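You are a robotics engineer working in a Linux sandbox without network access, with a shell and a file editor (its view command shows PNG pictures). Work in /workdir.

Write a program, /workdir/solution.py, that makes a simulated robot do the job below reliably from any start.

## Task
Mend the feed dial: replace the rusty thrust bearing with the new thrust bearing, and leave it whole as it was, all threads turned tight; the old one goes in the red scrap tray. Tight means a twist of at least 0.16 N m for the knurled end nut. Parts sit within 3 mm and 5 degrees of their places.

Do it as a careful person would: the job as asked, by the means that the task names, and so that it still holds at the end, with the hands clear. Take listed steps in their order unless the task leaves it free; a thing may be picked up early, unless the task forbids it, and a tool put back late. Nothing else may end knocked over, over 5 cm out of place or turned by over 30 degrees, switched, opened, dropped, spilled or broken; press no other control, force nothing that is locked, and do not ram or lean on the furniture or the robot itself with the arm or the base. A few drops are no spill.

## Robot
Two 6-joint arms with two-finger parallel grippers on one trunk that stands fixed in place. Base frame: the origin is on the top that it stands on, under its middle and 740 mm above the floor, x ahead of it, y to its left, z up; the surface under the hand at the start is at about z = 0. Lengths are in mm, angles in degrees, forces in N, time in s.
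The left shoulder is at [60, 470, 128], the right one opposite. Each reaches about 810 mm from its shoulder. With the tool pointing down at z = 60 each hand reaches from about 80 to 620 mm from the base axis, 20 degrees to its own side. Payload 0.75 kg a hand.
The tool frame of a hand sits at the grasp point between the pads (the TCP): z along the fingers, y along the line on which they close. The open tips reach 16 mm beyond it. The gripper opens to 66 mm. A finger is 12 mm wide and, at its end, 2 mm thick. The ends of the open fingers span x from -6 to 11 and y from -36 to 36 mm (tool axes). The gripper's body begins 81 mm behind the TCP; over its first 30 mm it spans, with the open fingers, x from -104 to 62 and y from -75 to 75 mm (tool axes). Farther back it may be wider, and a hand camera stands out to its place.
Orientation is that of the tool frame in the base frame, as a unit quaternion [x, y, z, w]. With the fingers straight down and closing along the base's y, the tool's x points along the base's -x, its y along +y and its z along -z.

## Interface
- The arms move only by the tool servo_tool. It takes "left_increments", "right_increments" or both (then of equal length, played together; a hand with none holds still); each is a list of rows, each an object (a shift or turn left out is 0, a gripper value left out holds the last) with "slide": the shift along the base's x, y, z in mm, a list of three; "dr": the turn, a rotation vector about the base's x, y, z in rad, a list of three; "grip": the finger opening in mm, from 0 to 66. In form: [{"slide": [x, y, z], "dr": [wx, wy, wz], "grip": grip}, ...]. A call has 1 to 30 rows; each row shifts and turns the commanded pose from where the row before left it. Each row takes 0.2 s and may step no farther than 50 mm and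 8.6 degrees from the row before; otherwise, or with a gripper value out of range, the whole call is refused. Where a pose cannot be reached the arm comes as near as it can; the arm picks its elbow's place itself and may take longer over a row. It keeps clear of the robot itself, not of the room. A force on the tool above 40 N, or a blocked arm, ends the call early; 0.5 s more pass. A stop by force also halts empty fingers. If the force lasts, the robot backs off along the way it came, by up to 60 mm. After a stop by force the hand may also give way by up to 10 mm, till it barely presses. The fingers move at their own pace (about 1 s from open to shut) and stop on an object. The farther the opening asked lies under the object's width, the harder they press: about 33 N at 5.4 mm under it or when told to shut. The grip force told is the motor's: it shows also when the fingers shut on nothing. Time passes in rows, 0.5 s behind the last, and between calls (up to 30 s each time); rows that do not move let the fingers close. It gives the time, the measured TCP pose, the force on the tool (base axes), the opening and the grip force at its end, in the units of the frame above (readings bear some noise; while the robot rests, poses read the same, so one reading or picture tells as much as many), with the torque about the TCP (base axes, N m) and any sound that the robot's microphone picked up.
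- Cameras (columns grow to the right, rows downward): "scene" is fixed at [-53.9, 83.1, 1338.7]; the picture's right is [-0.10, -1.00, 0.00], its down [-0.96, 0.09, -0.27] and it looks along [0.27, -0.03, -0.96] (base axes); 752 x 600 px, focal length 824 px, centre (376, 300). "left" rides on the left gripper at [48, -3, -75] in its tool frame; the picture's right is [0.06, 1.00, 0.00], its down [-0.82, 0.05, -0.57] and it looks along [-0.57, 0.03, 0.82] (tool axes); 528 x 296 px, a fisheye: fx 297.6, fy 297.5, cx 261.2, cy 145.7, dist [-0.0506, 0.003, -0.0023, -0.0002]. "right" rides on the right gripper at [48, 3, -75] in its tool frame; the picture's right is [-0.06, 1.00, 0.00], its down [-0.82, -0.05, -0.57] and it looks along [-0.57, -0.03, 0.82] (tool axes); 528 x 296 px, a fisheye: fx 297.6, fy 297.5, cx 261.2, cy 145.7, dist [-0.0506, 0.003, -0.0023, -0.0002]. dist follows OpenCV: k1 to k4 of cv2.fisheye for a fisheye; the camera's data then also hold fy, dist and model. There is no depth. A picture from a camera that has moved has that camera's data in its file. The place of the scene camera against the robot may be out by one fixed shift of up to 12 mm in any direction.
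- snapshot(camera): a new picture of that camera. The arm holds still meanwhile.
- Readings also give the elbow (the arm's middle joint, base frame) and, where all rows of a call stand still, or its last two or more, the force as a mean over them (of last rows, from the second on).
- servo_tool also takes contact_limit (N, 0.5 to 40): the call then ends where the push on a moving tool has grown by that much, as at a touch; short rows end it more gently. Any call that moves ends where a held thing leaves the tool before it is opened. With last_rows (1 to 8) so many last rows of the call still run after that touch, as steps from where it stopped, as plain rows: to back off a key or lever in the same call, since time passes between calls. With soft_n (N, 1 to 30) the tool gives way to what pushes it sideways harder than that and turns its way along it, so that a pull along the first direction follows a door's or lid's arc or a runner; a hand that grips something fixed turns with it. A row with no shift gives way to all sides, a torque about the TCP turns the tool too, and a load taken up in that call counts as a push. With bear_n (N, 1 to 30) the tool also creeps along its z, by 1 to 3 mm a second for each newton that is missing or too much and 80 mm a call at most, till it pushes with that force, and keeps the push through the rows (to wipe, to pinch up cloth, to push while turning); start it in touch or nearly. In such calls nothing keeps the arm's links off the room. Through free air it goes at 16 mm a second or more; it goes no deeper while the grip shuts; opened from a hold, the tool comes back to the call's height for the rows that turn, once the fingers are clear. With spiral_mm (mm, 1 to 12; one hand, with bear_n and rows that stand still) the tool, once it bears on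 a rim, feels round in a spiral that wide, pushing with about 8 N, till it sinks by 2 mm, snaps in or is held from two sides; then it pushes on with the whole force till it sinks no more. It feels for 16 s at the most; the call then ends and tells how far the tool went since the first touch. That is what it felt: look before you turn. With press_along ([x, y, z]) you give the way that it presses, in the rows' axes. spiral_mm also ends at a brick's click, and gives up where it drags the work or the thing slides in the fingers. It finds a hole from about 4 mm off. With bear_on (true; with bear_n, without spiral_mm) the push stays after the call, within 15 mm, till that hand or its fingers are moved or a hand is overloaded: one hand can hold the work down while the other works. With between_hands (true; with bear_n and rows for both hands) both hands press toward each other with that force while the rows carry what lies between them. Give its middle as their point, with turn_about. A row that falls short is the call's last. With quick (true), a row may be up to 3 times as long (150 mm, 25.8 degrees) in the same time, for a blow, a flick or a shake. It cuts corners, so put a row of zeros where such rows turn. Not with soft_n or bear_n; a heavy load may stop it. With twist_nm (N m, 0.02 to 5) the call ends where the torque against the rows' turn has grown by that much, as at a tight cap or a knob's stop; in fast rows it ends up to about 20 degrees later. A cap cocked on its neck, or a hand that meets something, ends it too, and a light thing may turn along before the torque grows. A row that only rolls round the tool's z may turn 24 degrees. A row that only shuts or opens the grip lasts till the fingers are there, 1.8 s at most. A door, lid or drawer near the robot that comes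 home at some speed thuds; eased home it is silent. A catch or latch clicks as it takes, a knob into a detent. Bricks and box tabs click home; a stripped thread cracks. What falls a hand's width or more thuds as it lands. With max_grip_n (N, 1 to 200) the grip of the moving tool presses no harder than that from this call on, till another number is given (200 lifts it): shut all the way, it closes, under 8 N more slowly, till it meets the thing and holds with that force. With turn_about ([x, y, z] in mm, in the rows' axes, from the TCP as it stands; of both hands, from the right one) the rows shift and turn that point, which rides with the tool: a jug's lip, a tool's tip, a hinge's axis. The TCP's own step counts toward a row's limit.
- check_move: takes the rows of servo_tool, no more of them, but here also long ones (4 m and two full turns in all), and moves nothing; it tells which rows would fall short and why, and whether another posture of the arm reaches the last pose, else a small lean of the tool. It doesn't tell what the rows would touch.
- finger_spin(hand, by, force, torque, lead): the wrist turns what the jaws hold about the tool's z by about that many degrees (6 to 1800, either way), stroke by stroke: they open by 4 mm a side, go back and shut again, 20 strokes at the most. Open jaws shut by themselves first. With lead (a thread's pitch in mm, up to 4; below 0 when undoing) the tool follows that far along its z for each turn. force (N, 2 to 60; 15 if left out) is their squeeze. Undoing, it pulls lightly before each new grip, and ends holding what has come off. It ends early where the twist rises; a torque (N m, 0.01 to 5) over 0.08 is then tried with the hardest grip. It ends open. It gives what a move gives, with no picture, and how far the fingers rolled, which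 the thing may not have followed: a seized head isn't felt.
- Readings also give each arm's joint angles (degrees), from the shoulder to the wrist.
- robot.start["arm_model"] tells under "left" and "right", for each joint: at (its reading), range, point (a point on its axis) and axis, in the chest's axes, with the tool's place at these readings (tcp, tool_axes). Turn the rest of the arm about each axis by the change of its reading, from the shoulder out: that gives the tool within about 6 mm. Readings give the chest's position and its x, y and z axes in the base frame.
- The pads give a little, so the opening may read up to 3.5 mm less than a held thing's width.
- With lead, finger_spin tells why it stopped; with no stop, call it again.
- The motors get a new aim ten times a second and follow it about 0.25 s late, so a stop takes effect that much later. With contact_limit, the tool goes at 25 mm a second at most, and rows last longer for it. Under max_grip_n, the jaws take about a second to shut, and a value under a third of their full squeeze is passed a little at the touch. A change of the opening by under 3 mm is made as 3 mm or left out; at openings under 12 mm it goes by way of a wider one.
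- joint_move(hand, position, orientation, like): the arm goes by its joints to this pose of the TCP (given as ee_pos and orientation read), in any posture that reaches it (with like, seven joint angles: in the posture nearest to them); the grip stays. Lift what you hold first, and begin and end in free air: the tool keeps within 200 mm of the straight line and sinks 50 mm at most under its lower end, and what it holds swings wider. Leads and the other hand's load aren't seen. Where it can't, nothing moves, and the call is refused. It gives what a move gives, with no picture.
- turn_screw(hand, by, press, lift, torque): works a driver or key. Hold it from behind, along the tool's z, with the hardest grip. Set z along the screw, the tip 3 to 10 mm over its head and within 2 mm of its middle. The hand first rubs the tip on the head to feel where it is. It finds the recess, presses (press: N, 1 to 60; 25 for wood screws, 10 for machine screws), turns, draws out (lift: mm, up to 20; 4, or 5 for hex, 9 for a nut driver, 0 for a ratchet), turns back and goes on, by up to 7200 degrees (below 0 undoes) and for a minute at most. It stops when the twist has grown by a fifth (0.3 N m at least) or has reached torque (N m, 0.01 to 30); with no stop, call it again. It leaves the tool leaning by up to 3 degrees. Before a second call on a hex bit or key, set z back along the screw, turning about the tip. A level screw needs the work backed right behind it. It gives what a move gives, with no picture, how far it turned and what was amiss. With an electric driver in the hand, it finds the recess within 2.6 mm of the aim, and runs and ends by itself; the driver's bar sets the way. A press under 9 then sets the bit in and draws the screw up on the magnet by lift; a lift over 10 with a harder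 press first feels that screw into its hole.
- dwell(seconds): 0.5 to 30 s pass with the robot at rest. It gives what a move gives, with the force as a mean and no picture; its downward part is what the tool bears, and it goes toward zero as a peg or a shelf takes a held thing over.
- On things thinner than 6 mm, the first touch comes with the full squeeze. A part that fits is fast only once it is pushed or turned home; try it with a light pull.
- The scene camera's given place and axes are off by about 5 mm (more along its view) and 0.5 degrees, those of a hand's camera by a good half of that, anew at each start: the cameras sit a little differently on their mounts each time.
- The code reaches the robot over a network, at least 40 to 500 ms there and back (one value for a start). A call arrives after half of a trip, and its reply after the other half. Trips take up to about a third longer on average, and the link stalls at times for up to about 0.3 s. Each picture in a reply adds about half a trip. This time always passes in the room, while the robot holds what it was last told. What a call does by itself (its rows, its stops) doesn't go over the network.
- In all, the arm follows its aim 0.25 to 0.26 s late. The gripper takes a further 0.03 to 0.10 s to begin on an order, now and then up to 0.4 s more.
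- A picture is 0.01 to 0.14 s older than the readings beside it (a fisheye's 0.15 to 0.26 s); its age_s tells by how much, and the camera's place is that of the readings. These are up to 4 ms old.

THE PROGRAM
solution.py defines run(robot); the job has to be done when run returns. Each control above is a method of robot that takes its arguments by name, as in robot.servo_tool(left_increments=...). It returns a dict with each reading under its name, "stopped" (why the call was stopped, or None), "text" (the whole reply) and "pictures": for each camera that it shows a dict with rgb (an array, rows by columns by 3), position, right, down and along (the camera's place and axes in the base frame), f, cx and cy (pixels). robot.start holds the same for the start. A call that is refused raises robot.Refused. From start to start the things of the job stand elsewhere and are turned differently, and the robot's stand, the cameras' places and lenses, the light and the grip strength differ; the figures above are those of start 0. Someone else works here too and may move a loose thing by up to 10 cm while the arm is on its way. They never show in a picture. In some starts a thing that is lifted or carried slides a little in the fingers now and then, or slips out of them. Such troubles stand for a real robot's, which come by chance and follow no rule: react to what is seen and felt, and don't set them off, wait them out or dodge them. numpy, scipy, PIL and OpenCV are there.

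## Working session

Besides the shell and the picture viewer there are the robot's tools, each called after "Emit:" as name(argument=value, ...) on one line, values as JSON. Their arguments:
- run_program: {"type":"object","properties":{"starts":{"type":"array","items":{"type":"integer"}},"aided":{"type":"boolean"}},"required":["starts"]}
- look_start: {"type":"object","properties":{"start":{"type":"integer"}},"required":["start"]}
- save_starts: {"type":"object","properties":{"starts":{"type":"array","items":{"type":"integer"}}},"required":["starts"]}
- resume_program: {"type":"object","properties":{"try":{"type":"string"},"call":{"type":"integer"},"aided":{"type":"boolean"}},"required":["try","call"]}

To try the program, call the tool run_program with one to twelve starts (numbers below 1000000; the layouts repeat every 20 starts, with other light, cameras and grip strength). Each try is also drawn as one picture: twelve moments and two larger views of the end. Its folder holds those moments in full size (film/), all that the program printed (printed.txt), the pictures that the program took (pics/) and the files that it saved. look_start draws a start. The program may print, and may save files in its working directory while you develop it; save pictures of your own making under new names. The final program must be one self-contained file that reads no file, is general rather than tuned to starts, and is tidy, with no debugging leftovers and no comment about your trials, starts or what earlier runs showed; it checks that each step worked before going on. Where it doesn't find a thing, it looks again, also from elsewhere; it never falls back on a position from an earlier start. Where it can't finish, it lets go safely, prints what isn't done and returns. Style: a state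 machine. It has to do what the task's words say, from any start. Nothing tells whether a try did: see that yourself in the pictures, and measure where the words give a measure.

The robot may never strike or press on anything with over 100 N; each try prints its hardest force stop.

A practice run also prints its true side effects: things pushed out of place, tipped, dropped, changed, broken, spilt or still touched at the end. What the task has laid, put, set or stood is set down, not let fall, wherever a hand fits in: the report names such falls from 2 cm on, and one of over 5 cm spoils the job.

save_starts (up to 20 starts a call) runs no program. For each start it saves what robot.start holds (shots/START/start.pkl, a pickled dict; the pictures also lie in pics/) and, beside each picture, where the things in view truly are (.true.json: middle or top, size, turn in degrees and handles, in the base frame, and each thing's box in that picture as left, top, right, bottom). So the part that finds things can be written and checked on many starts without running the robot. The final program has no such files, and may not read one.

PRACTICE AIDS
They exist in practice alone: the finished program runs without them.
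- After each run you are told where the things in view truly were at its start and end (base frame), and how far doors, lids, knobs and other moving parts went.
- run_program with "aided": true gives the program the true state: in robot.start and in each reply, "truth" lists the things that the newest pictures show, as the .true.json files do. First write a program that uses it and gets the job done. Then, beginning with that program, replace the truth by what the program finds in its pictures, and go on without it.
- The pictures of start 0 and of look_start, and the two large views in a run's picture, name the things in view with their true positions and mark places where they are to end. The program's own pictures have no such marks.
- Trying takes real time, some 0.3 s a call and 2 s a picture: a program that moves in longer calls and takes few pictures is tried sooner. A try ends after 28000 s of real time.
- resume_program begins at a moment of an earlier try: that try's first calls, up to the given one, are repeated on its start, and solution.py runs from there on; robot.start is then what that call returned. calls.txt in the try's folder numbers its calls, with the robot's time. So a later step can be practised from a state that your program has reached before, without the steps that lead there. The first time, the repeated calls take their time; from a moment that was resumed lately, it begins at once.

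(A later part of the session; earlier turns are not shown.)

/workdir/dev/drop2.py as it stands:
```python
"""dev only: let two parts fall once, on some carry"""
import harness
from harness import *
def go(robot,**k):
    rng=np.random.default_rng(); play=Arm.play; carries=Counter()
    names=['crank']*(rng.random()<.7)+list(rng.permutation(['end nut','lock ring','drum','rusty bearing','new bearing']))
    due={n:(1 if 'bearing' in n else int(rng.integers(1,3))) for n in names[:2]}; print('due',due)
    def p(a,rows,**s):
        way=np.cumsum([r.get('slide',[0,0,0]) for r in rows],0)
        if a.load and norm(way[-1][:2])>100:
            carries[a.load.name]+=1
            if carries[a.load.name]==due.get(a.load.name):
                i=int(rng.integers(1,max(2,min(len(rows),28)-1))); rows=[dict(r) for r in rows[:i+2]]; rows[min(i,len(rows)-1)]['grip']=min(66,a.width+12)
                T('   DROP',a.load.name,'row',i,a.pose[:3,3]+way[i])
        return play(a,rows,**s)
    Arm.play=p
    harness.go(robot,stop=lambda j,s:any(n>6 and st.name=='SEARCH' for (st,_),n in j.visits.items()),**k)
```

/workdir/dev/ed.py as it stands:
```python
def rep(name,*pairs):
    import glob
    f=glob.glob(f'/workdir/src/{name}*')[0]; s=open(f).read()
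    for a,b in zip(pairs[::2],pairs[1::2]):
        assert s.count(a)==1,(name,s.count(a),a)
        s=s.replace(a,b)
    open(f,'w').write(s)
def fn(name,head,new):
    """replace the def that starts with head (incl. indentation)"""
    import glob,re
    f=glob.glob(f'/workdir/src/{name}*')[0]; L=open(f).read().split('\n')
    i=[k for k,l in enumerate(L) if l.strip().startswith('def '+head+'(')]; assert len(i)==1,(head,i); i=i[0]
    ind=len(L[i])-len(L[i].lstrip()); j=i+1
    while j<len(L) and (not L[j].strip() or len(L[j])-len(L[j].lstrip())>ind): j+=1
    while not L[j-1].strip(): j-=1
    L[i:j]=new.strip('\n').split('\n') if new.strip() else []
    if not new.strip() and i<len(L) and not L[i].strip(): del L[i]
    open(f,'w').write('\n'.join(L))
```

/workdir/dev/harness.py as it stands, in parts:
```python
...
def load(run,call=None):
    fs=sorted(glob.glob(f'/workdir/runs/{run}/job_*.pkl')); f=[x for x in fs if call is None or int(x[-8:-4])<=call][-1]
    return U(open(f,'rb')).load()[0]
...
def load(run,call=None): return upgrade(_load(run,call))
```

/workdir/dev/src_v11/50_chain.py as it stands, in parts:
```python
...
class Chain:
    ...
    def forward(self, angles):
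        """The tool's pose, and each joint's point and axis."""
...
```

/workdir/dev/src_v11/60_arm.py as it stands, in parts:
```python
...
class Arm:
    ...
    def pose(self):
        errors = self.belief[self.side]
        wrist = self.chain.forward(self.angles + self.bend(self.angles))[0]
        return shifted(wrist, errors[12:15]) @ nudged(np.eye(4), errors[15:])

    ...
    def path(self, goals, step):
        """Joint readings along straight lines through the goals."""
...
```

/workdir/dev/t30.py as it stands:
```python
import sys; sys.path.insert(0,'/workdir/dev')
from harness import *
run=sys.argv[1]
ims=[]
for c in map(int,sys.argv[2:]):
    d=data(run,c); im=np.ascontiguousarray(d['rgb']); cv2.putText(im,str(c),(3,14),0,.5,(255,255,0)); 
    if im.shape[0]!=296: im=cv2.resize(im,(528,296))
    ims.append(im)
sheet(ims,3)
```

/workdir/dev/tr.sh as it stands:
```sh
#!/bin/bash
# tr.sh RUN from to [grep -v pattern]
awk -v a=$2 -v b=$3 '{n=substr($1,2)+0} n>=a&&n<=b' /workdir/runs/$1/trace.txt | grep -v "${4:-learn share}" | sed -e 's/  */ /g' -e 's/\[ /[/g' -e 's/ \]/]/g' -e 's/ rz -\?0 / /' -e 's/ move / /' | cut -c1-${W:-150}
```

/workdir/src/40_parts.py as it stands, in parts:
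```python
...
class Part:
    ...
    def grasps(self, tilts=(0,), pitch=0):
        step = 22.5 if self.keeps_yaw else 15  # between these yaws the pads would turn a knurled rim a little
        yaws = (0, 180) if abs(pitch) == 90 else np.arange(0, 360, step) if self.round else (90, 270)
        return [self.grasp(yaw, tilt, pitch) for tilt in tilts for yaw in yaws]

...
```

```bash
cd /workdir && W=210 dev/tr.sh 053_start341 596 694 "learn share\|settle\|creep" | sed -e 's/{.twist_nm.: 0.22}//' | tail -52; echo; W=190 dev/tr.sh 053_start335 100 117; W=190 dev/tr.sh 053_start335 178 204
```

```text
#606 on dial end nut True z 142.6 yaw 149.8 ([370.0, -30.0, 151.0], 12.0, 0)
#609 r grip take_nut 1 [0 0 0] -> [367.7 -33.4 167.4] yaw -155 lean 0.5 F [-10.9, -16.1, -1.2] tw -0.01 w 26.4 
#610 r roll turn_nut 30 [0 0 0] rz -300 -> [368.5 -33.9 165.1] yaw -95 lean 3.2 F [9.9, 13.7, 11.1] tw -0.10 w 26.4 {'twist_nm': 0.22, 'bear_n': 3, 'press_along': [0, 0, -1]}
#611 r grip take_nut 2 [0. 0. 8.] -> [368.5 -34. 173.7] yaw -95 lean 3.2 F [-12.3, -16.8, -7.5] tw -0.03 w 36.5 
#612 r roll take_nut 13 [0 0 0] rz 300 -> [369.4 -31.4 161.9] yaw -156 lean 1.0 F [15.2, 22.0, 5.4] tw 0.03 w 36.5 
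#613 on dial end nut True z 141.2 yaw -0.0 ([370.0, -30.0, 150.0], 70.0, 0)
#618 r grip take_nut 1 [0 0 0] -> [367.8 -33.2 163.8] yaw -156 lean 0.0 F [-11.4, -15.6, -0.4] tw -0.03 w 26.4 
#619 r roll turn_nut 30 [0 0 0] rz -300 -> [368.4 -33.7 161.8] yaw -96 lean 3.3 F [9.1, 13.8, 11.0] tw -0.10 w 26.4 {'twist_nm': 0.22, 'bear_n': 3, 'press_along': [0, 0, -1]}
#620 r grip take_nut 2 [0. 0. 8.] -> [367.6 -35. 166.1] yaw -96 lean 3.3 F [-8.1, -10.7, -6.4] tw -0.01 w 36.5 
#622 note None ['right hand out of reach, approached as far as the arm can: row 5 (row 5: the arm is stretched; short by 2.0 mm and 12.0 degrees)']
#622 r roll take_nut 13 [0 0 0] rz 300 -> [368. -36.4 171.8] yaw 8 lean 6.8 F [-5.5, -7.4, -2.2] tw -0.02 w 36.5 
#623 on dial end nut True z 141.1 yaw -0.0 ([370.0, -30.0, 149.0], 144.0, 0)
#629 r grip take_nut 1 [0 0 0] -> [369.4 -34.4 164.3] yaw 8 lean 0.0 F [-12.0, -16.1, -2.7] tw 0.07 w 26.4 
#630 note None ['right hand out of reach, approached as far as the arm can: row 13 (row 13: joint 6 at its end (1 is at the shoulder); short by 0.0 mm and 3.0 degrees)']
#630 r roll turn_nut 30 [0 0 0] rz -300 -> [366.2 -34.9 163.3] yaw -118 lean 2.5 F [-9.8, -13.2, 7.1] tw -0.01 w 26.4 {'twist_nm': 0.22, 'bear_n': 3, 'press_along': [0, 0, -1]}
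#631 r grip take_nut 2 [0. 0. 8.] -> [371. -34.5 162.1] yaw -118 lean 2.4 F [-11.7, -17.9, -7.1] tw -0.05 w 36.3 
#634 r roll take_nut 14 [0 0 0] rz 323 -> [371.4 -32.8 160.3] yaw -156 lean 4.7 F [5.7, 9.7, -1.4] tw 0.05 w 36.3 
#635 on dial end nut True z 141.1 yaw -0.0 ([370.0, -30.0, 149.0], 20.0, 0)
#640 r grip take_nut 1 [0 0 0] -> [367.7 -33.8 164.8] yaw -156 lean 0.1 F [14.7, 20.7, 6.1] tw -0.02 w 26.8 
#641 r roll turn_nut 30 [0 0 0] rz -300 -> [367.8 -34.3 162.7] yaw -95 lean 2.2 F [10.7, 14.0, 12.6] tw -0.09 w 26.8 {'twist_nm': 0.22, 'bear_n': 3, 'press_along': [0, 0, -1]}
#642 r grip take_nut 2 [0. 0. 8.] -> [366.7 -35.2 168.7] yaw -96 lean 2.2 F [-12.7, -16.8, -6.7] tw -0.00 w 37.0 
#646 r roll take_nut 13 [0 0 0] rz 300 -> [369. -33.3 161.7] yaw -156 lean 2.7 F [16.2, 22.8, 6.5] tw -0.03 w 37.0 
#647 on dial end nut True z 139.8 yaw -0.0 ([370.0, -30.0, 148.0], 79.0, 0)
#650 r grip take_nut 1 [0 0 0] -> [366.3 -34.4 162.8] yaw -155 lean 0.3 F [-3.4, -4.9, -4.1] tw -0.06 w 26.8 
#651 r roll turn_nut 30 [0 0 0] rz -300 -> [367.9 -35.4 162.5] yaw -95 lean 2.7 F [14.5, 18.6, 6.3] tw -0.04 w 27.1 
#652 r grip take_nut 1 [0 0 0] -> [366.1 -32.5 162.7] yaw -95 lean 2.3 F [15.9, 21.3, 6.0] tw -0.08 w 37.2 
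#654 r roll take_nut 13 [0 0 0] rz 300 -> [368. -33. 166.3] yaw -155 lean 2.4 F [16.3, 22.8, 5.4] tw 0.03 w 37.2 
#655 on dial end nut True z 138.3 yaw 0.0 ([370.0, -30.0, 147.0], 140.0, 0)
#658 r grip take_nut 1 [0 0 0] -> [366.5 -33.9 161.] yaw -155 lean 0.0 F [5.2, 5.8, -0.3] tw -0.02 w 26.8 
#659 r roll turn_nut 30 [0 0 0] rz -300 -> [367.7 -33.2 161.3] yaw -95 lean 2.2 F [17.4, 24.1, 3.9] tw -0.07 w 26.4 
#660 r grip take_nut 1 [0 0 0] -> [365.8 -34.6 161.8] yaw -95 lean 2.0 F [15.8, 21.5, 5.8] tw -0.08 w 36.3 
#662 r roll take_nut 13 [0 0 0] rz 299 -> [366.6 -33.1 164.9] yaw -156 lean 2.2 F [10.5, 14.3, 1.6] tw -0.01 w 36.3 
#663 on dial end nut True z 137.3 yaw 0.0 ([370.0, -30.0, 146.0], -169.0, 0)
#669 r grip take_nut 1 [0 0 0] -> [367.5 -33.7 159.2] yaw -156 lean 0.2 F [-3.3, -6.0, 0.3] tw -0.04 w 26.4 
#670 r roll turn_nut 30 [0 0 0] rz -300 -> [367.6 -34.4 158.4] yaw -96 lean 1.4 F [1.9, 1.0, 3.3] tw -0.05 w 26.4 
#671 r grip take_nut 1 [0 0 0] -> [366.8 -31.9 157.6] yaw -95 lean 1.2 F [11.2, 14.7, 6.6] tw -0.05 w 36.3 
#673 r roll take_nut 13 [0 0 0] rz 300 -> [367.2 -31.9 157.7] yaw -156 lean 2.8 F [16.0, 22.0, 5.7] tw 0.03 w 36.3 
#674 on dial end nut True z 136.2 yaw 0.0 ([370.0, -30.0, 144.0], -110.0, 0)
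#677 r grip take_nut 1 [0 0 0] -> [367.4 -33.6 160.5] yaw -155 lean 0.4 F [1.8, 4.1, 1.0] tw -0.06 w 26.4 
#678 note stopped in row 25 (right hand): the torque grew by the amount asked; the commanded pose is now the measured one ['stopped in row 25 (right hand): the torque grew by the amount asked; the commanded pos
#678 r roll turn_nut 30 [0 0 0] rz -300 -> [367.8 -34.1 160.3] yaw -37 lean 2.8 F [1.3, 1.9, 1.7] tw 0.17 w 26.4 
#679 r grip take_nut 1 [0 0 0] -> [367.7 -34.2 160.3] yaw -36 lean 2.7 F [-5.4, -6.8, -2.8] tw -0.00 w 36.3 
#683 r roll take_nut 11 [0 0 0] rz 240 -> [371. -32.4 157.] yaw -156 lean 6.1 F [15.8, 21.4, 3.6] tw -0.04 w 36.3 
#684 on dial end nut True z 135.5 yaw 0.0 ([370.0, -30.0, 144.0], 11.0, 0)
#687 r grip take_nut 1 [0 0 0] -> [367.1 -33.8 159.7] yaw -156 lean 0.2 F [15.0, 22.1, 4.8] tw -0.02 w 26.4 
#688 note stopped in row 3 (right hand): the torque grew by the amount asked; the commanded pose is now the measured one ['stopped in row 3 (right hand): the torque grew by the amount asked; the commanded pose 
#688 r roll turn_nut 20 [0 0 0] rz -60 -> [367. -33.8 159.5] yaw -157 lean 0.1 F [-3.2, -5.2, 0.7] tw 0.15 w 26.4 
#689 r grip withdraw 1 [0 0 0] -> [367. -33.8 159.5] yaw -156 lean 0.1 F [-3.3, -3.9, -2.0] tw -0.01 w 36.5 
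#691 ==== INSPECT end nut t 936.7
#692 r travel 21 [-36.5 -78.6 40.6] rz -139 -> [332.9 -109.4 213.1] yaw 65 lean 2.3 F [10.5, 14.1, 5.4] tw 0.01 w 36.5 
#693 r travel 1 [-1. -0.9 -2.9] -> [333.1 -110.9 210.6] yaw 64 lean 0.1 F [9.4, 12.7, 5.5] tw 0.02 w 36.5 
#694 r grip look_from 1 [0 0 0] -> [332.6 -111. 210.3] yaw 64 lean 0.2 F [4.9, 6.2, -0.6] tw -0.01 w 66.0 

#100 l grip take_nut 1 [0 0 0] -> [317. 19.9 162.2] yaw 150 lean 0.4 F [1.0, -0.5, 3.6] tw -0.02 w 26.4 
#101 l roll turn_nut 3 [0 0 0] rz 30 -> [316.9 19.6 162.3] yaw 179 lean 0.5 F [-8.0, 13.5, -9.7] tw 0.03 w 26.4 {'twist_nm': 0.22, 'bear_n': 3, 'press_along': [0, 0, 1]}
#102 l roll turn_nut 10 [0 0 0] rz 135 -> [317.8 18.7 162.9] yaw -46 lean 0.9 F [4.4, -7.1, -1.7] tw 0.06 w 26.4 {'twist_nm': 0.22, 'bear_n': 3, 'press_along': [0, 0, 1]}
#103 l roll turn_nut 10 [0 0 0] rz 135 -> [317.4 19.6 163.6] yaw 89 lean 1.9 F [-8.9, 15.8, -15.2] tw 0.04 w 26.4 {'twist_nm': 0.22, 'bear_n': 3, 'press_along': [0, 0, 1]}
#104 l grip take_nut 1 [0 0 0] -> [316.8 19.4 164.5] yaw 90 lean 2.0 F [-0.7, 1.9, -2.6] tw -0.02 w 36.3 
#105 l creep 3 [0.3 -0.6 4.2] -> [316.3 20. 174.7] yaw 90 lean 1.8 F [-7.0, 14.1, -5.3] tw -0.02 w 36.3 
#106 l roll take_nut 13 [0 0 0] rz -300 -> [317. 19.6 176.9] yaw 150 lean 1.3 F [-8.9, 15.4, -5.8] tw 0.03 w 36.3 
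#107 on dial end nut True z 141.2 yaw -0.0 ([320.0, 20.0, 150.0], -105.0, 0)
#108 l settle 2 [-0.5 1.4 -5.4] -> [317.1 19.5 159.7] yaw 150 lean 1.0 F [10.2, -19.3, 3.7] tw -0.00 w 36.3 
#109 l settle 2 [-0.3 0.4 3.6] -> [316.9 20. 163.] yaw 150 lean 0.2 F [10.6, -21.0, 3.8] tw -0.01 w 36.3 
#110 l grip take_nut 1 [0 0 0] -> [316.9 20.2 162.9] yaw 150 lean 0.2 F [2.3, -4.2, 0.2] tw -0.03 w 26.4 
#111 l roll turn_nut 3 [0 0 0] rz 30 -> [316.7 19.8 163.1] yaw 179 lean 0.4 F [-1.4, 3.1, -13.7] tw 0.05 w 26.4 {'twist_nm': 0.22, 'bear_n': 3, 'press_along': [0, 0, 1]}
#112 l roll turn_nut 10 [0 0 0] rz 135 -> [317.4 19.5 164.5] yaw -46 lean 1.5 F [14.3, -25.0, -0.6] tw -0.00 w 26.4 {'twist_nm': 0.22, 'bear_n': 3, 'press_along': [0, 0, 1]}
#113 l roll turn_nut 10 [0 0 0] rz 135 -> [317. 18.6 168.3] yaw 89 lean 1.1 F [2.6, -3.7, -8.2] tw 0.06 w 26.4 {'twist_nm': 0.22, 'bear_n': 3, 'press_along': [0, 0, 1]}
#114 l grip seize 1 [0 0 0] -> [317. 18.6 168.3] yaw 89 lean 1.1 F [1.5, -3.0, -7.4] tw 0.03 w 26.4 
#115 l creep 3 [0.3 -0.7 4.8] -> [317.1 18.5 168.5] yaw 89 lean 1.1 F [-7.4, 14.6, -21.7] tw 0.03 w 26.4 
#116 l grip release 2 [0.1 -0.1 -9.2] -> [316.7 19.4 163.] yaw 90 lean 1.3 F [11.1, -20.2, 3.9] tw -0.02 w 37.2 
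#116 !!!! Setback('the end nut sticks on the spindle')
#116 ==== RECOVER end nut t 208.4
#117 l grip recover 1 [0 0 0] -> [316.5 19.9 163.9] yaw 90 lean 1.3 F [2.2, -5.6, -2.8] tw 0.02 w 47.4 
#178 l creep 3 [0.3 -0.5 0.1] -> [317.6 17.3 158.7] yaw -90 lean 0.1 F [-8.7, 16.9, -7.4] tw 0.01 w 29.4 
#179 l creep 3 [-0. -0.1 12.] -> [317.5 16.9 170.] yaw -90 lean 0.6 F [-9.8, 17.3, -9.0] tw 0.05 w 29.4 
#180 l creep 2 [0.1 0.1 6.] -> [317.5 16.6 175.7] yaw -90 lean 0.6 F [-5.5, 10.1, -7.2] tw 0.01 w 29.4 
#180 ==== PARK crank t 312.1
#181 l travel 10 [-76.7 212.7 35.3] rz 30 -> [239.4 225.3 212.] yaw -60 lean 0.8 F [5.6, -8.0, 1.3] tw -0.00 w 29.4 
#182 l travel 7 [-0.1 2. -138.9] -> [239.2 229.8 80.1] yaw -60 lean 0.3 F [0.1, -1.0, 2.7] tw 0.07 w 29.4 
#183 load crank in hand [1.29 0.09 20.12] tilt [0.28 -0.19] at [238.7 231. 59.63] yaw 30.3 true ([243.0, 227.0, 89.0], -60.0, 0)
#184 l set_down 4 [0.9 -3.1 -34.5] -> [240.3 227. 46.1] yaw -60 lean 0.6 F [0.0, -0.9, 1.9] tw 0.04 w 29.4 
#185 l creep 2 [-0.1 -0. -8.] -> [240.6 226.5 37.9] yaw -60 lean 0.4 F [-0.7, -1.2, 2.5] tw -0.04 w 29.4 
#186 l creep 2 [0.3 0.3 -8.] -> [241.2 226.1 30.4] yaw -60 lean 0.1 F [0.4, -0.2, 8.9] tw 0.02 w 29.4 
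#187 l creep 2 [-0.1 -0. -8.] -> [241.4 225.9 28.8] yaw -60 lean 0.3 F [-4.8, 4.5, 24.1] tw -0.04 w 29.8 
#187 !!!! Setback('something is in the way under the crank')
#187 ==== RECOVER crank t 323.6
#188 l creep 3 [2.6 -3.3 21.1] -> [240.6 227.8 32.7] yaw -60 lean 0.7 F [0.4, 0.1, -10.5] tw -0.01 w 29.4 
#189 l creep 4 [0.7 -1.5 12.] -> [241.6 226.8 43.9] yaw -60 lean 0.4 F [0.9, -1.9, -9.4] tw -0.02 w 29.4 
#190 l creep 4 [0.1 -0.4 12.] -> [241.7 226.6 56.4] yaw -60 lean 0.4 F [1.5, -0.4, -10.3] tw -0.01 w 29.4 
#191 l creep 4 [0. -0.2 12.] -> [242.1 226.2 67.6] yaw -60 lean 0.4 F [1.8, -1.4, -10.5] tw -0.00 w 29.4 
#192 l creep 4 [-0.1 -0.1 12.] -> [241.8 224.7 80.] yaw -60 lean 0.4 F [1.0, -0.5, -9.8] tw 0.07 w 29.4 
#193 l creep 4 [-0.1 0.7 12.] -> [241.8 225.4 91.8] yaw -60 lean 0.4 F [1.5, -1.0, -9.1] tw -0.03 w 29.4 
#194 l creep 4 [0.1 0.1 12.] -> [241.4 225.7 104.3] yaw -60 lean 0.3 F [1.6, -1.5, -9.3] tw -0.01 w 29.4 
#195 l creep 3 [0.1 0. 12.] -> [242.2 224.6 116.] yaw -60 lean 0.4 F [1.9, -0.3, -9.2] tw -0.02 w 29.4 
#196 l creep 4 [-0.4 0.8 12.] -> [242.1 225.1 128.1] yaw -60 lean 0.4 F [1.0, -1.4, -9.8] tw 0.01 w 29.4 
#197 l creep 4 [-0.3 0.4 12.] -> [241.6 226. 139.6] yaw -60 lean 0.6 F [1.7, -2.1, -8.8] tw -0.04 w 29.4 
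#198 l creep 3 [0.1 0. 12.] -> [241.4 225.5 151.4] yaw -60 lean 0.6 F [1.1, -0.7, -9.0] tw -0.01 w 29.4 
#199 l creep 3 [0.1 0. 12.] -> [241.8 225.1 163.9] yaw -60 lean 0.6 F [1.5, -2.9, -9.2] tw -0.01 w 29.4 
#200 l creep 4 [-0.1 0.4 12.] -> [241.6 225.3 175.5] yaw -60 lean 0.6 F [2.2, -1.9, -9.7] tw -0.00 w 29.4 
#201 l creep 4 [0. 0.1 12.] -> [241.3 224.8 187.] yaw -60 lean 0.2 F [1.6, -1.6, -8.4] tw -0.01 w 29.4 
#202 l creep 1 [0.1 0.6 1.] -> [241.4 225.2 188.5] yaw -60 lean 0.2 F [2.1, -2.8, -7.9] tw 0.03 w 29.4 
#202 ==== PARK crank t 345.9
#203 l travel 7 [-146.2 -58.9 9.6] rz -20 -> [97.8 169.8 203.2] yaw -80 lean 0.7 F [-1.5, 7.6, -7.0] tw 0.06 w 29.4 
#204 l travel 7 [-3.2 3.2 -125.3] rz -1 -> [95.4 171.3 83.4] yaw -80 lean 0.3 F [0.2, 0.0, 2.0] tw 0.04 w 29.4 
```

```bash
cd /workdir && python dev/t30.py 053_start335 152 159 183 205 213 216; grep "new bearing\|end nut" runs/053_start335/trace.txt | grep "on table\|close" | sed -e 's/  */ /g' | cut -c1-150
```

```text
#20 close new bearing True TABLE pitch 0 [267.2 108.1 0. ] 0 ([269.0, 108.0, 6.0], 29.0, 0)
#23 close new bearing True TABLE pitch 0 [266.87 108.15 0. ] -0 ([269.0, 108.0, 6.0], 29.0, 0)
#159 on table end nut True pitch 0 [186.8 108.22 0. ] 109.5 ([188.0, 108.0, 9.0], -55.0, 0)
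#336 on table new bearing True pitch 0 [267.22 107.92 0. ] -0.0 ([269.0, 108.0, 6.0], 29.0, 0)
#340 on table new bearing True pitch 0 [267.58 108.16 0. ] -0.0 ([269.0, 108.0, 6.0], 29.0, 0)
#345 on table new bearing True pitch 0 [267.65 108.19 0. ] -0.0 ([269.0, 108.0, 6.0], 29.0, 0)
#543 on table end nut True pitch 0 [186.15 107.67 0. ] 109.5 ([188.0, 108.0, 9.0], -55.0, 0)
#547 on table end nut True pitch 0 [186.27 107.71 0. ] 109.5 ([188.0, 108.0, 9.0], -55.0, 0)
#550 on table end nut True pitch 0 [186.29 107.65 0. ] 109.5 ([188.0, 108.0, 9.0], -55.0, 0)Traceback (most recent call last):
  File "/workdir/dev/t30.py", line 6, in <module>
    d=data(run,c); im=np.ascontiguousarray(d['rgb']); cv2.putText(im,str(c),(3,14),0,.5,(255,255,0));
  File "/workdir/dev/harness.py", line 91, in data
    f=fs[snaps.index(call)+len(fs)-len(snaps)]; d=json.load(open(f[:-3]+'json')); d['rgb']=cv2.imread(f)[...,::-1].copy(); d['side']=f.split('_')[-1][:-4]; return d
         ~~~~~~~~~~~^^^^^^
ValueError: 216 is not in list
```

View /workdir/pics/a.png

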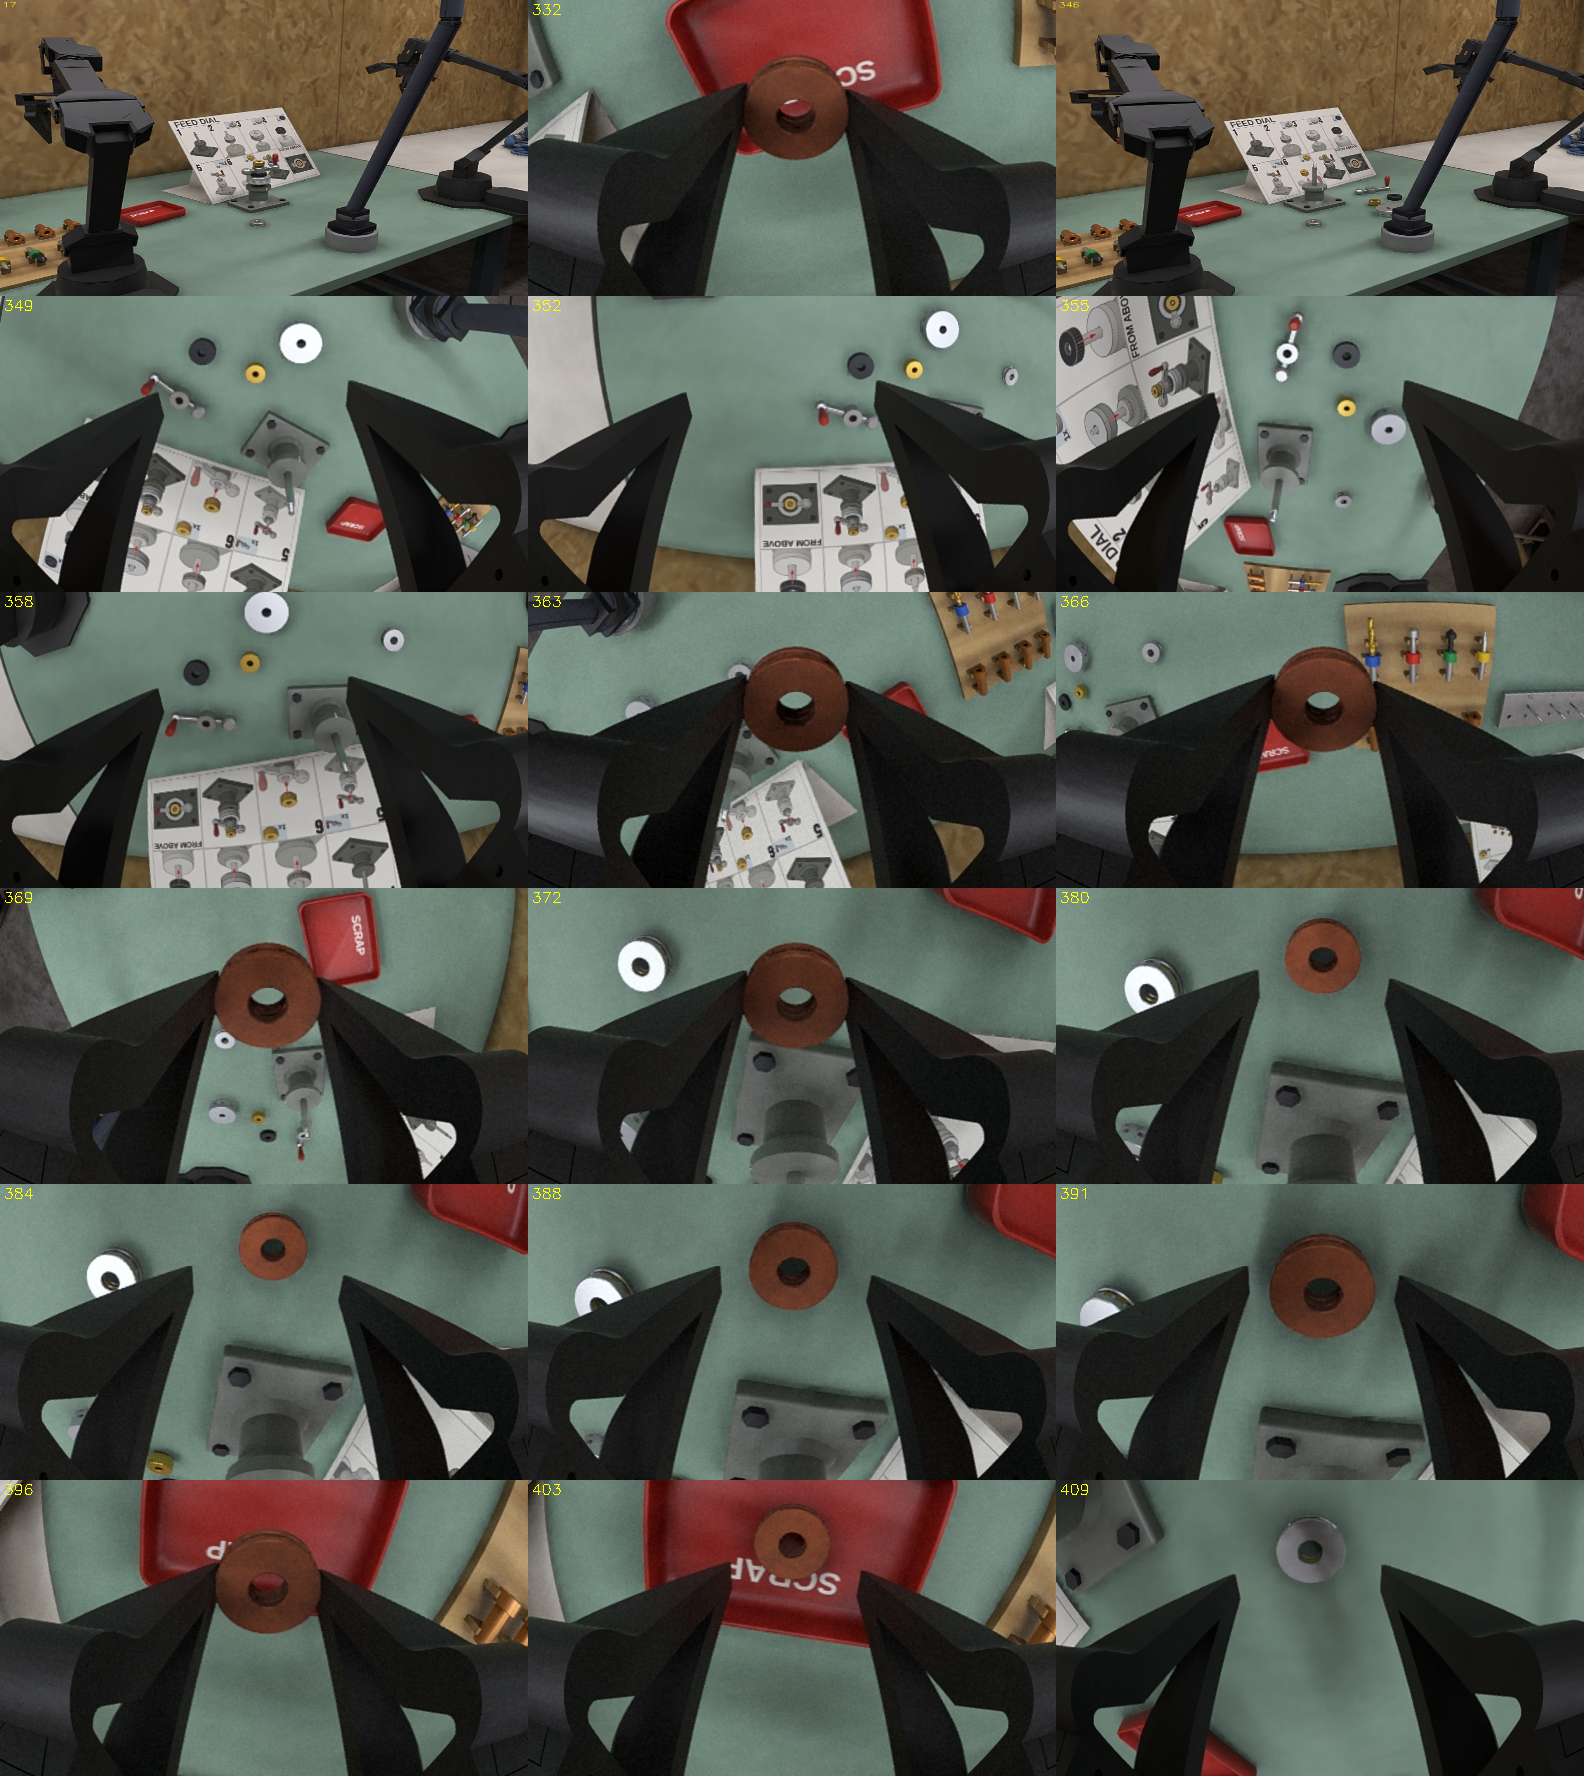

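```bash
cd /workdir && python dev/t30.py 053_start335 159 183 205; W=190 dev/tr.sh 053_start335 205 213;  W=190 dev/tr.sh 053_start335 152 159; cat src/50_chain.py; sed -n 1,74p src/30_shapes.py | grep -n -A12 "def hand_underside"; python - <<'E'
import sys; sys.path.insert(0,'dev')
from harness import *
job=load('053_start335',187); a=job.arm
print(np.degrees(a.angles).round(1)); print(np.array(a.chain.forward(a.angles)[1]).round()); print(np.degrees(a.chain.limits).round())
print(a.pose.round(2)); print(job.bench.tray[:3,3])
E
```

```text
#205 load crank in hand [3.02 -0.03 29.34] tilt [-0.12 0.19] at [94.78 174.11 52.96] yaw 9.6 true ([97.0, 168.0, 81.0], -80.0, 0)
#206 l set_down 3 [1.3 -2.1 -27.8] -> [96.6 171.2 56.3] yaw -79 lean 0.4 F [1.2, -0.2, 2.6] tw -0.06 w 29.4 
#207 l settle 2 [0.2 -4.9 0.8] -> [96. 170.2 53.] yaw -79 lean 0.5 F [-0.3, 7.7, -0.8] tw -0.08 w 29.4 
#208 l creep 2 [-0.5 3.3 -10.1] -> [95.8 168.6 47.1] yaw -79 lean 0.4 F [0.2, -0.6, 2.2] tw 0.07 w 29.4 
#209 l creep 2 [-0.1 0. -8.] -> [95.7 168.6 39.2] yaw -79 lean 0.3 F [0.0, -0.9, 2.5] tw 0.04 w 29.4 
#210 l creep 2 [-0.1 0. -8.] -> [95.7 168. 30.6] yaw -79 lean 0.3 F [0.6, -1.0, 2.3] tw -0.00 w 29.4 
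#211 l grip release 1 [0 0 0] -> [95.2 167.7 30.2] yaw -80 lean 0.4 F [0.3, -0.7, 2.8] tw 0.06 w 40.6 
#212 l set_down 5 [0.9 -3.2 54.4] -> [95.9 168.3 77.9] yaw -80 lean 0.6 F [0.2, -1.7, -6.3] tw 0.02 w 40.6 
#213 on table crank True pitch 0 [95.49 171.21 0.] 10.4 ([98.0, 165.0, 27.0], -80.0, 0)
#213 ==== INSPECT lock ring t 360.6
#152 load end nut in hand [0.26 0.1 21.74] tilt [0.06 -0.18] at [186.67 112.37 59.96] yaw 109.9 true ([188.0, 113.0, 70.0], -56.0, 1)
#153 l set_down 4 [0.9 -4.2 -34.8] -> [187.9 107.3 47.4] yaw -100 lean 0.2 F [0.9, -2.0, 4.1] tw -0.06 w 26.4 
#154 l creep 2 [-0.1 0. -8.] -> [187.6 107.9 39.] yaw -100 lean 0.2 F [0.2, -0.9, 3.9] tw -0.03 w 26.4 
#155 l creep 2 [-0.1 0. -8.] -> [187.7 108.2 31.] yaw -100 lean 0.4 F [-0.2, -0.8, 4.2] tw -0.06 w 26.4 
#156 l creep 2 [-0.6 -0.1 -8.] -> [186.7 107.8 22.4] yaw -100 lean 0.1 F [0.4, -1.0, 3.8] tw 0.03 w 26.4 
#157 l grip release 1 [0 0 0] -> [186.3 107.4 21.9] yaw -100 lean 0.2 F [-1.0, 2.3, 3.0] tw 0.02 w 37.2 
#158 l set_down 5 [1.5 -3.1 56.2] -> [186.6 108.1 66.6] yaw -100 lean 0.3 F [-0.3, -1.9, -7.1] tw 0.03 w 37.2 
#159 on table end nut True pitch 0 [186.8 108.22 0.] 109.5 ([188.0, 108.0, 9.0], -55.0, 0)
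#159 ==== PULL_OFF crank t 284.0
# ---------------------------------------------------------------------------
# The arms: kinematics, and where a hand truly is
# ---------------------------------------------------------------------------
DOWN = np.diag([-1.0, 1.0, -1.0])
JOINTS = [0, 1, 3, 4, 5, 6]


def hand_pose(place, yaw, lean=(0, 0, 0)):
    """Fingers down, the camera looking toward `yaw`, then leant by a rotation vector."""
    return frame(place, rotation(lean) @ rotation(EZ * np.radians(yaw)) @ DOWN)


def yaw_and_lean(pose):
    axis = np.cross(-EZ, pose[:3, 2])
    lean = unit(axis) * np.arctan2(norm(axis), -pose[2, 2])
    return yaw_of(rotation(-lean) @ pose[:3, :3] @ DOWN), lean


class Chain:
    """The six joints of one arm."""

    def __init__(self, model, chest):
        self.rest = np.radians(model["at"])[JOINTS]
        self.limits = np.radians(model["range"])[JOINTS]
        self.limits[4, 0] = np.radians(20)  # any straighter, the wrist may flip over
        self.points = carry(chest, model["point"])[JOINTS]
        self.axes = unit(np.array(model["axis"])[JOINTS] @ chest[:3, :3].T)
        self.tool = chest @ frame(model["tcp"], Rotation.from_matrix(np.transpose(model["tool_axes"])).as_matrix())
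        self.shoulder = self.points[1]
        self.length = norm(self.points[2] - self.points[1]) + norm(self.points[4] - self.points[2])
        self.hand_length = norm(self.tool[:3, 3] - self.points[4])

    def forward(self, angles):
        """The tool's pose, and each joint's point and axis."""
        link, points, axes = np.eye(4), [], []
        for point, axis, turn in zip(self.points, self.axes, angles - self.rest):
            points.append(carry(link, point))
            axes.append(link[:3, :3] @ axis)
            link = link @ frame(point, rotation(axis * turn)) @ frame(-point)
        return link @ self.tool, np.array(points), np.array(axes)

    def jacobian(self, angles):
        tool, points, axes = self.forward(angles)
        return np.vstack([np.cross(axes, tool[:3, 3] - points).T, axes.T])

    def weight_torques(self, angles):
        """The torque (N m) that the arm's own weight puts on each joint, roughly."""
        tool, points, axes = self.forward(angles)
        masses = [(1, (points[1] + points[2]) / 2), (2, (points[2] + points[4]) / 2),
                  (5, points[4] + 60 * tool[:3, 2] - 15 * tool[:3, 0])]
        return 0.01 * sum((np.cross(axes, place - points) @ -EZ) * (np.arange(6) <= last) for last, place in masses)

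    def heading(self, place):
        return np.degrees(np.arctan2(place[1] - self.shoulder[1], place[0] - self.shoulder[0]))

    def unwound(self, yaw, place):
        """The same yaw as the wrist meets it, within half a turn of the arm's heading."""
        return self.heading(place) + wrap(yaw - self.heading(place))

    def slack(self, pose):
        """How many mm the arm is short of being stretched."""
        return self.length - norm(pose[:3, 3] - self.hand_length * pose[:3, 2] - self.shoulder)

    def solve(self, pose, angles=None):
        """Joint angles for a pose, elbow up; as near as possible where it is out of reach."""
        if angles is None:
            heading = np.radians(self.heading(pose[:3, 3]))
            roll = np.radians(wrap(yaw_and_lean(pose)[0] - np.degrees(heading)))
            sense = np.sign(self.axes[0, 2])
            angles = np.array([sense * heading, 0.4, 1.2, 0.0, 1.6, -sense * roll])
        scale = np.array([1, 1, 1, 300, 300, 300])
        for _ in range(25):
            miss = scale * gap(pose, self.forward(angles)[0])
            if norm(miss) < 0.01:
                break
            slopes = scale[:, None] * self.jacobian(angles)
            step = np.linalg.solve(slopes.T @ slopes + 30 * np.eye(6), slopes.T @ miss)
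            angles = angles + step / max(1.0, 2.5 * abs(step).max())
            angles[2] = max(angles[2], 0.03)
        return angles

    def reaches(self, pose, spare=8.0):
        if self.slack(pose) < spare:
            return False
        angles = self.solve(pose)
        margins = np.minimum(angles - self.limits[:, 0], self.limits[:, 1] - angles)
        return bool(np.all(margins > np.radians([5, 0.25 * spare, 0, 5, 0.25 * spare, 8])))


24:def hand_underside(width):
25-    """Points all over the side of the hand that faces the work, in the tool frame."""
26-    body = square_grid(104, 8).reshape(-1, 2)
27-    body = body[(body[:, 0] <= 64) & (abs(body[:, 1]) <= 76)]
28-    camera = (48, 0, -58) + np.vstack([20 * circle(12), 10 * circle(6)])
29-    finger = np.vstack([np.linspace((x, width / 2 + 2, 16), (3 * x, width / 4 + 58, -55), 12) for x in (-7, 0, 8)])
30-    return np.vstack([np.c_[body, np.full(len(body), -81)], camera, finger, finger * (1, -1, 1)])
31-
32-
33-def polygon(corners, height, facing=0):
34-    """A level, convex outline; its sides show from without (1), within (-1) or anywhere (0)."""
35-    corners = np.c_[corners, np.full(len(corners), height)]
36-    lines = []
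[ 54.    3.5 127.   -1.9  49.7  -7.5]
[[ 60. 470.  80.]
 [ 60. 470. 128.]
 [106. 407. 424.]
 [195. 284. 294.]
 [240. 223. 229.]
 [242. 224. 124.]]
[[-175.  175.]
 [-104.   70.]
 [   2.  178.]
 [-175.  175.]
 [  20.  126.]
 [-175.  175.]]
[[ -0.5    0.86   0.01 241.41]
 [  0.86   0.5   -0.   225.87]
 [ -0.01   0.    -1.    28.75]
 [  0.     0.     0.     1.  ]]
[395.24 182.1    0.  ]
```

```bash
cd /workdir && python - <<'E'
import sys; sys.path.insert(0,'dev')
from ed import *
rep('40',"step = 22.5 if self.keeps_yaw else 15  # between these yaws the pads would turn a knurled rim a little","step = 45 if self.keeps_yaw else 15  # between these yaws the pads may turn the rim a little")
E
cat > solution.py <<'E'
import sys; sys.path.insert(0,'/workdir/dev')
import drop2
def run(robot):
    drop2.go(robot)
E
```

```text
(no output)
```

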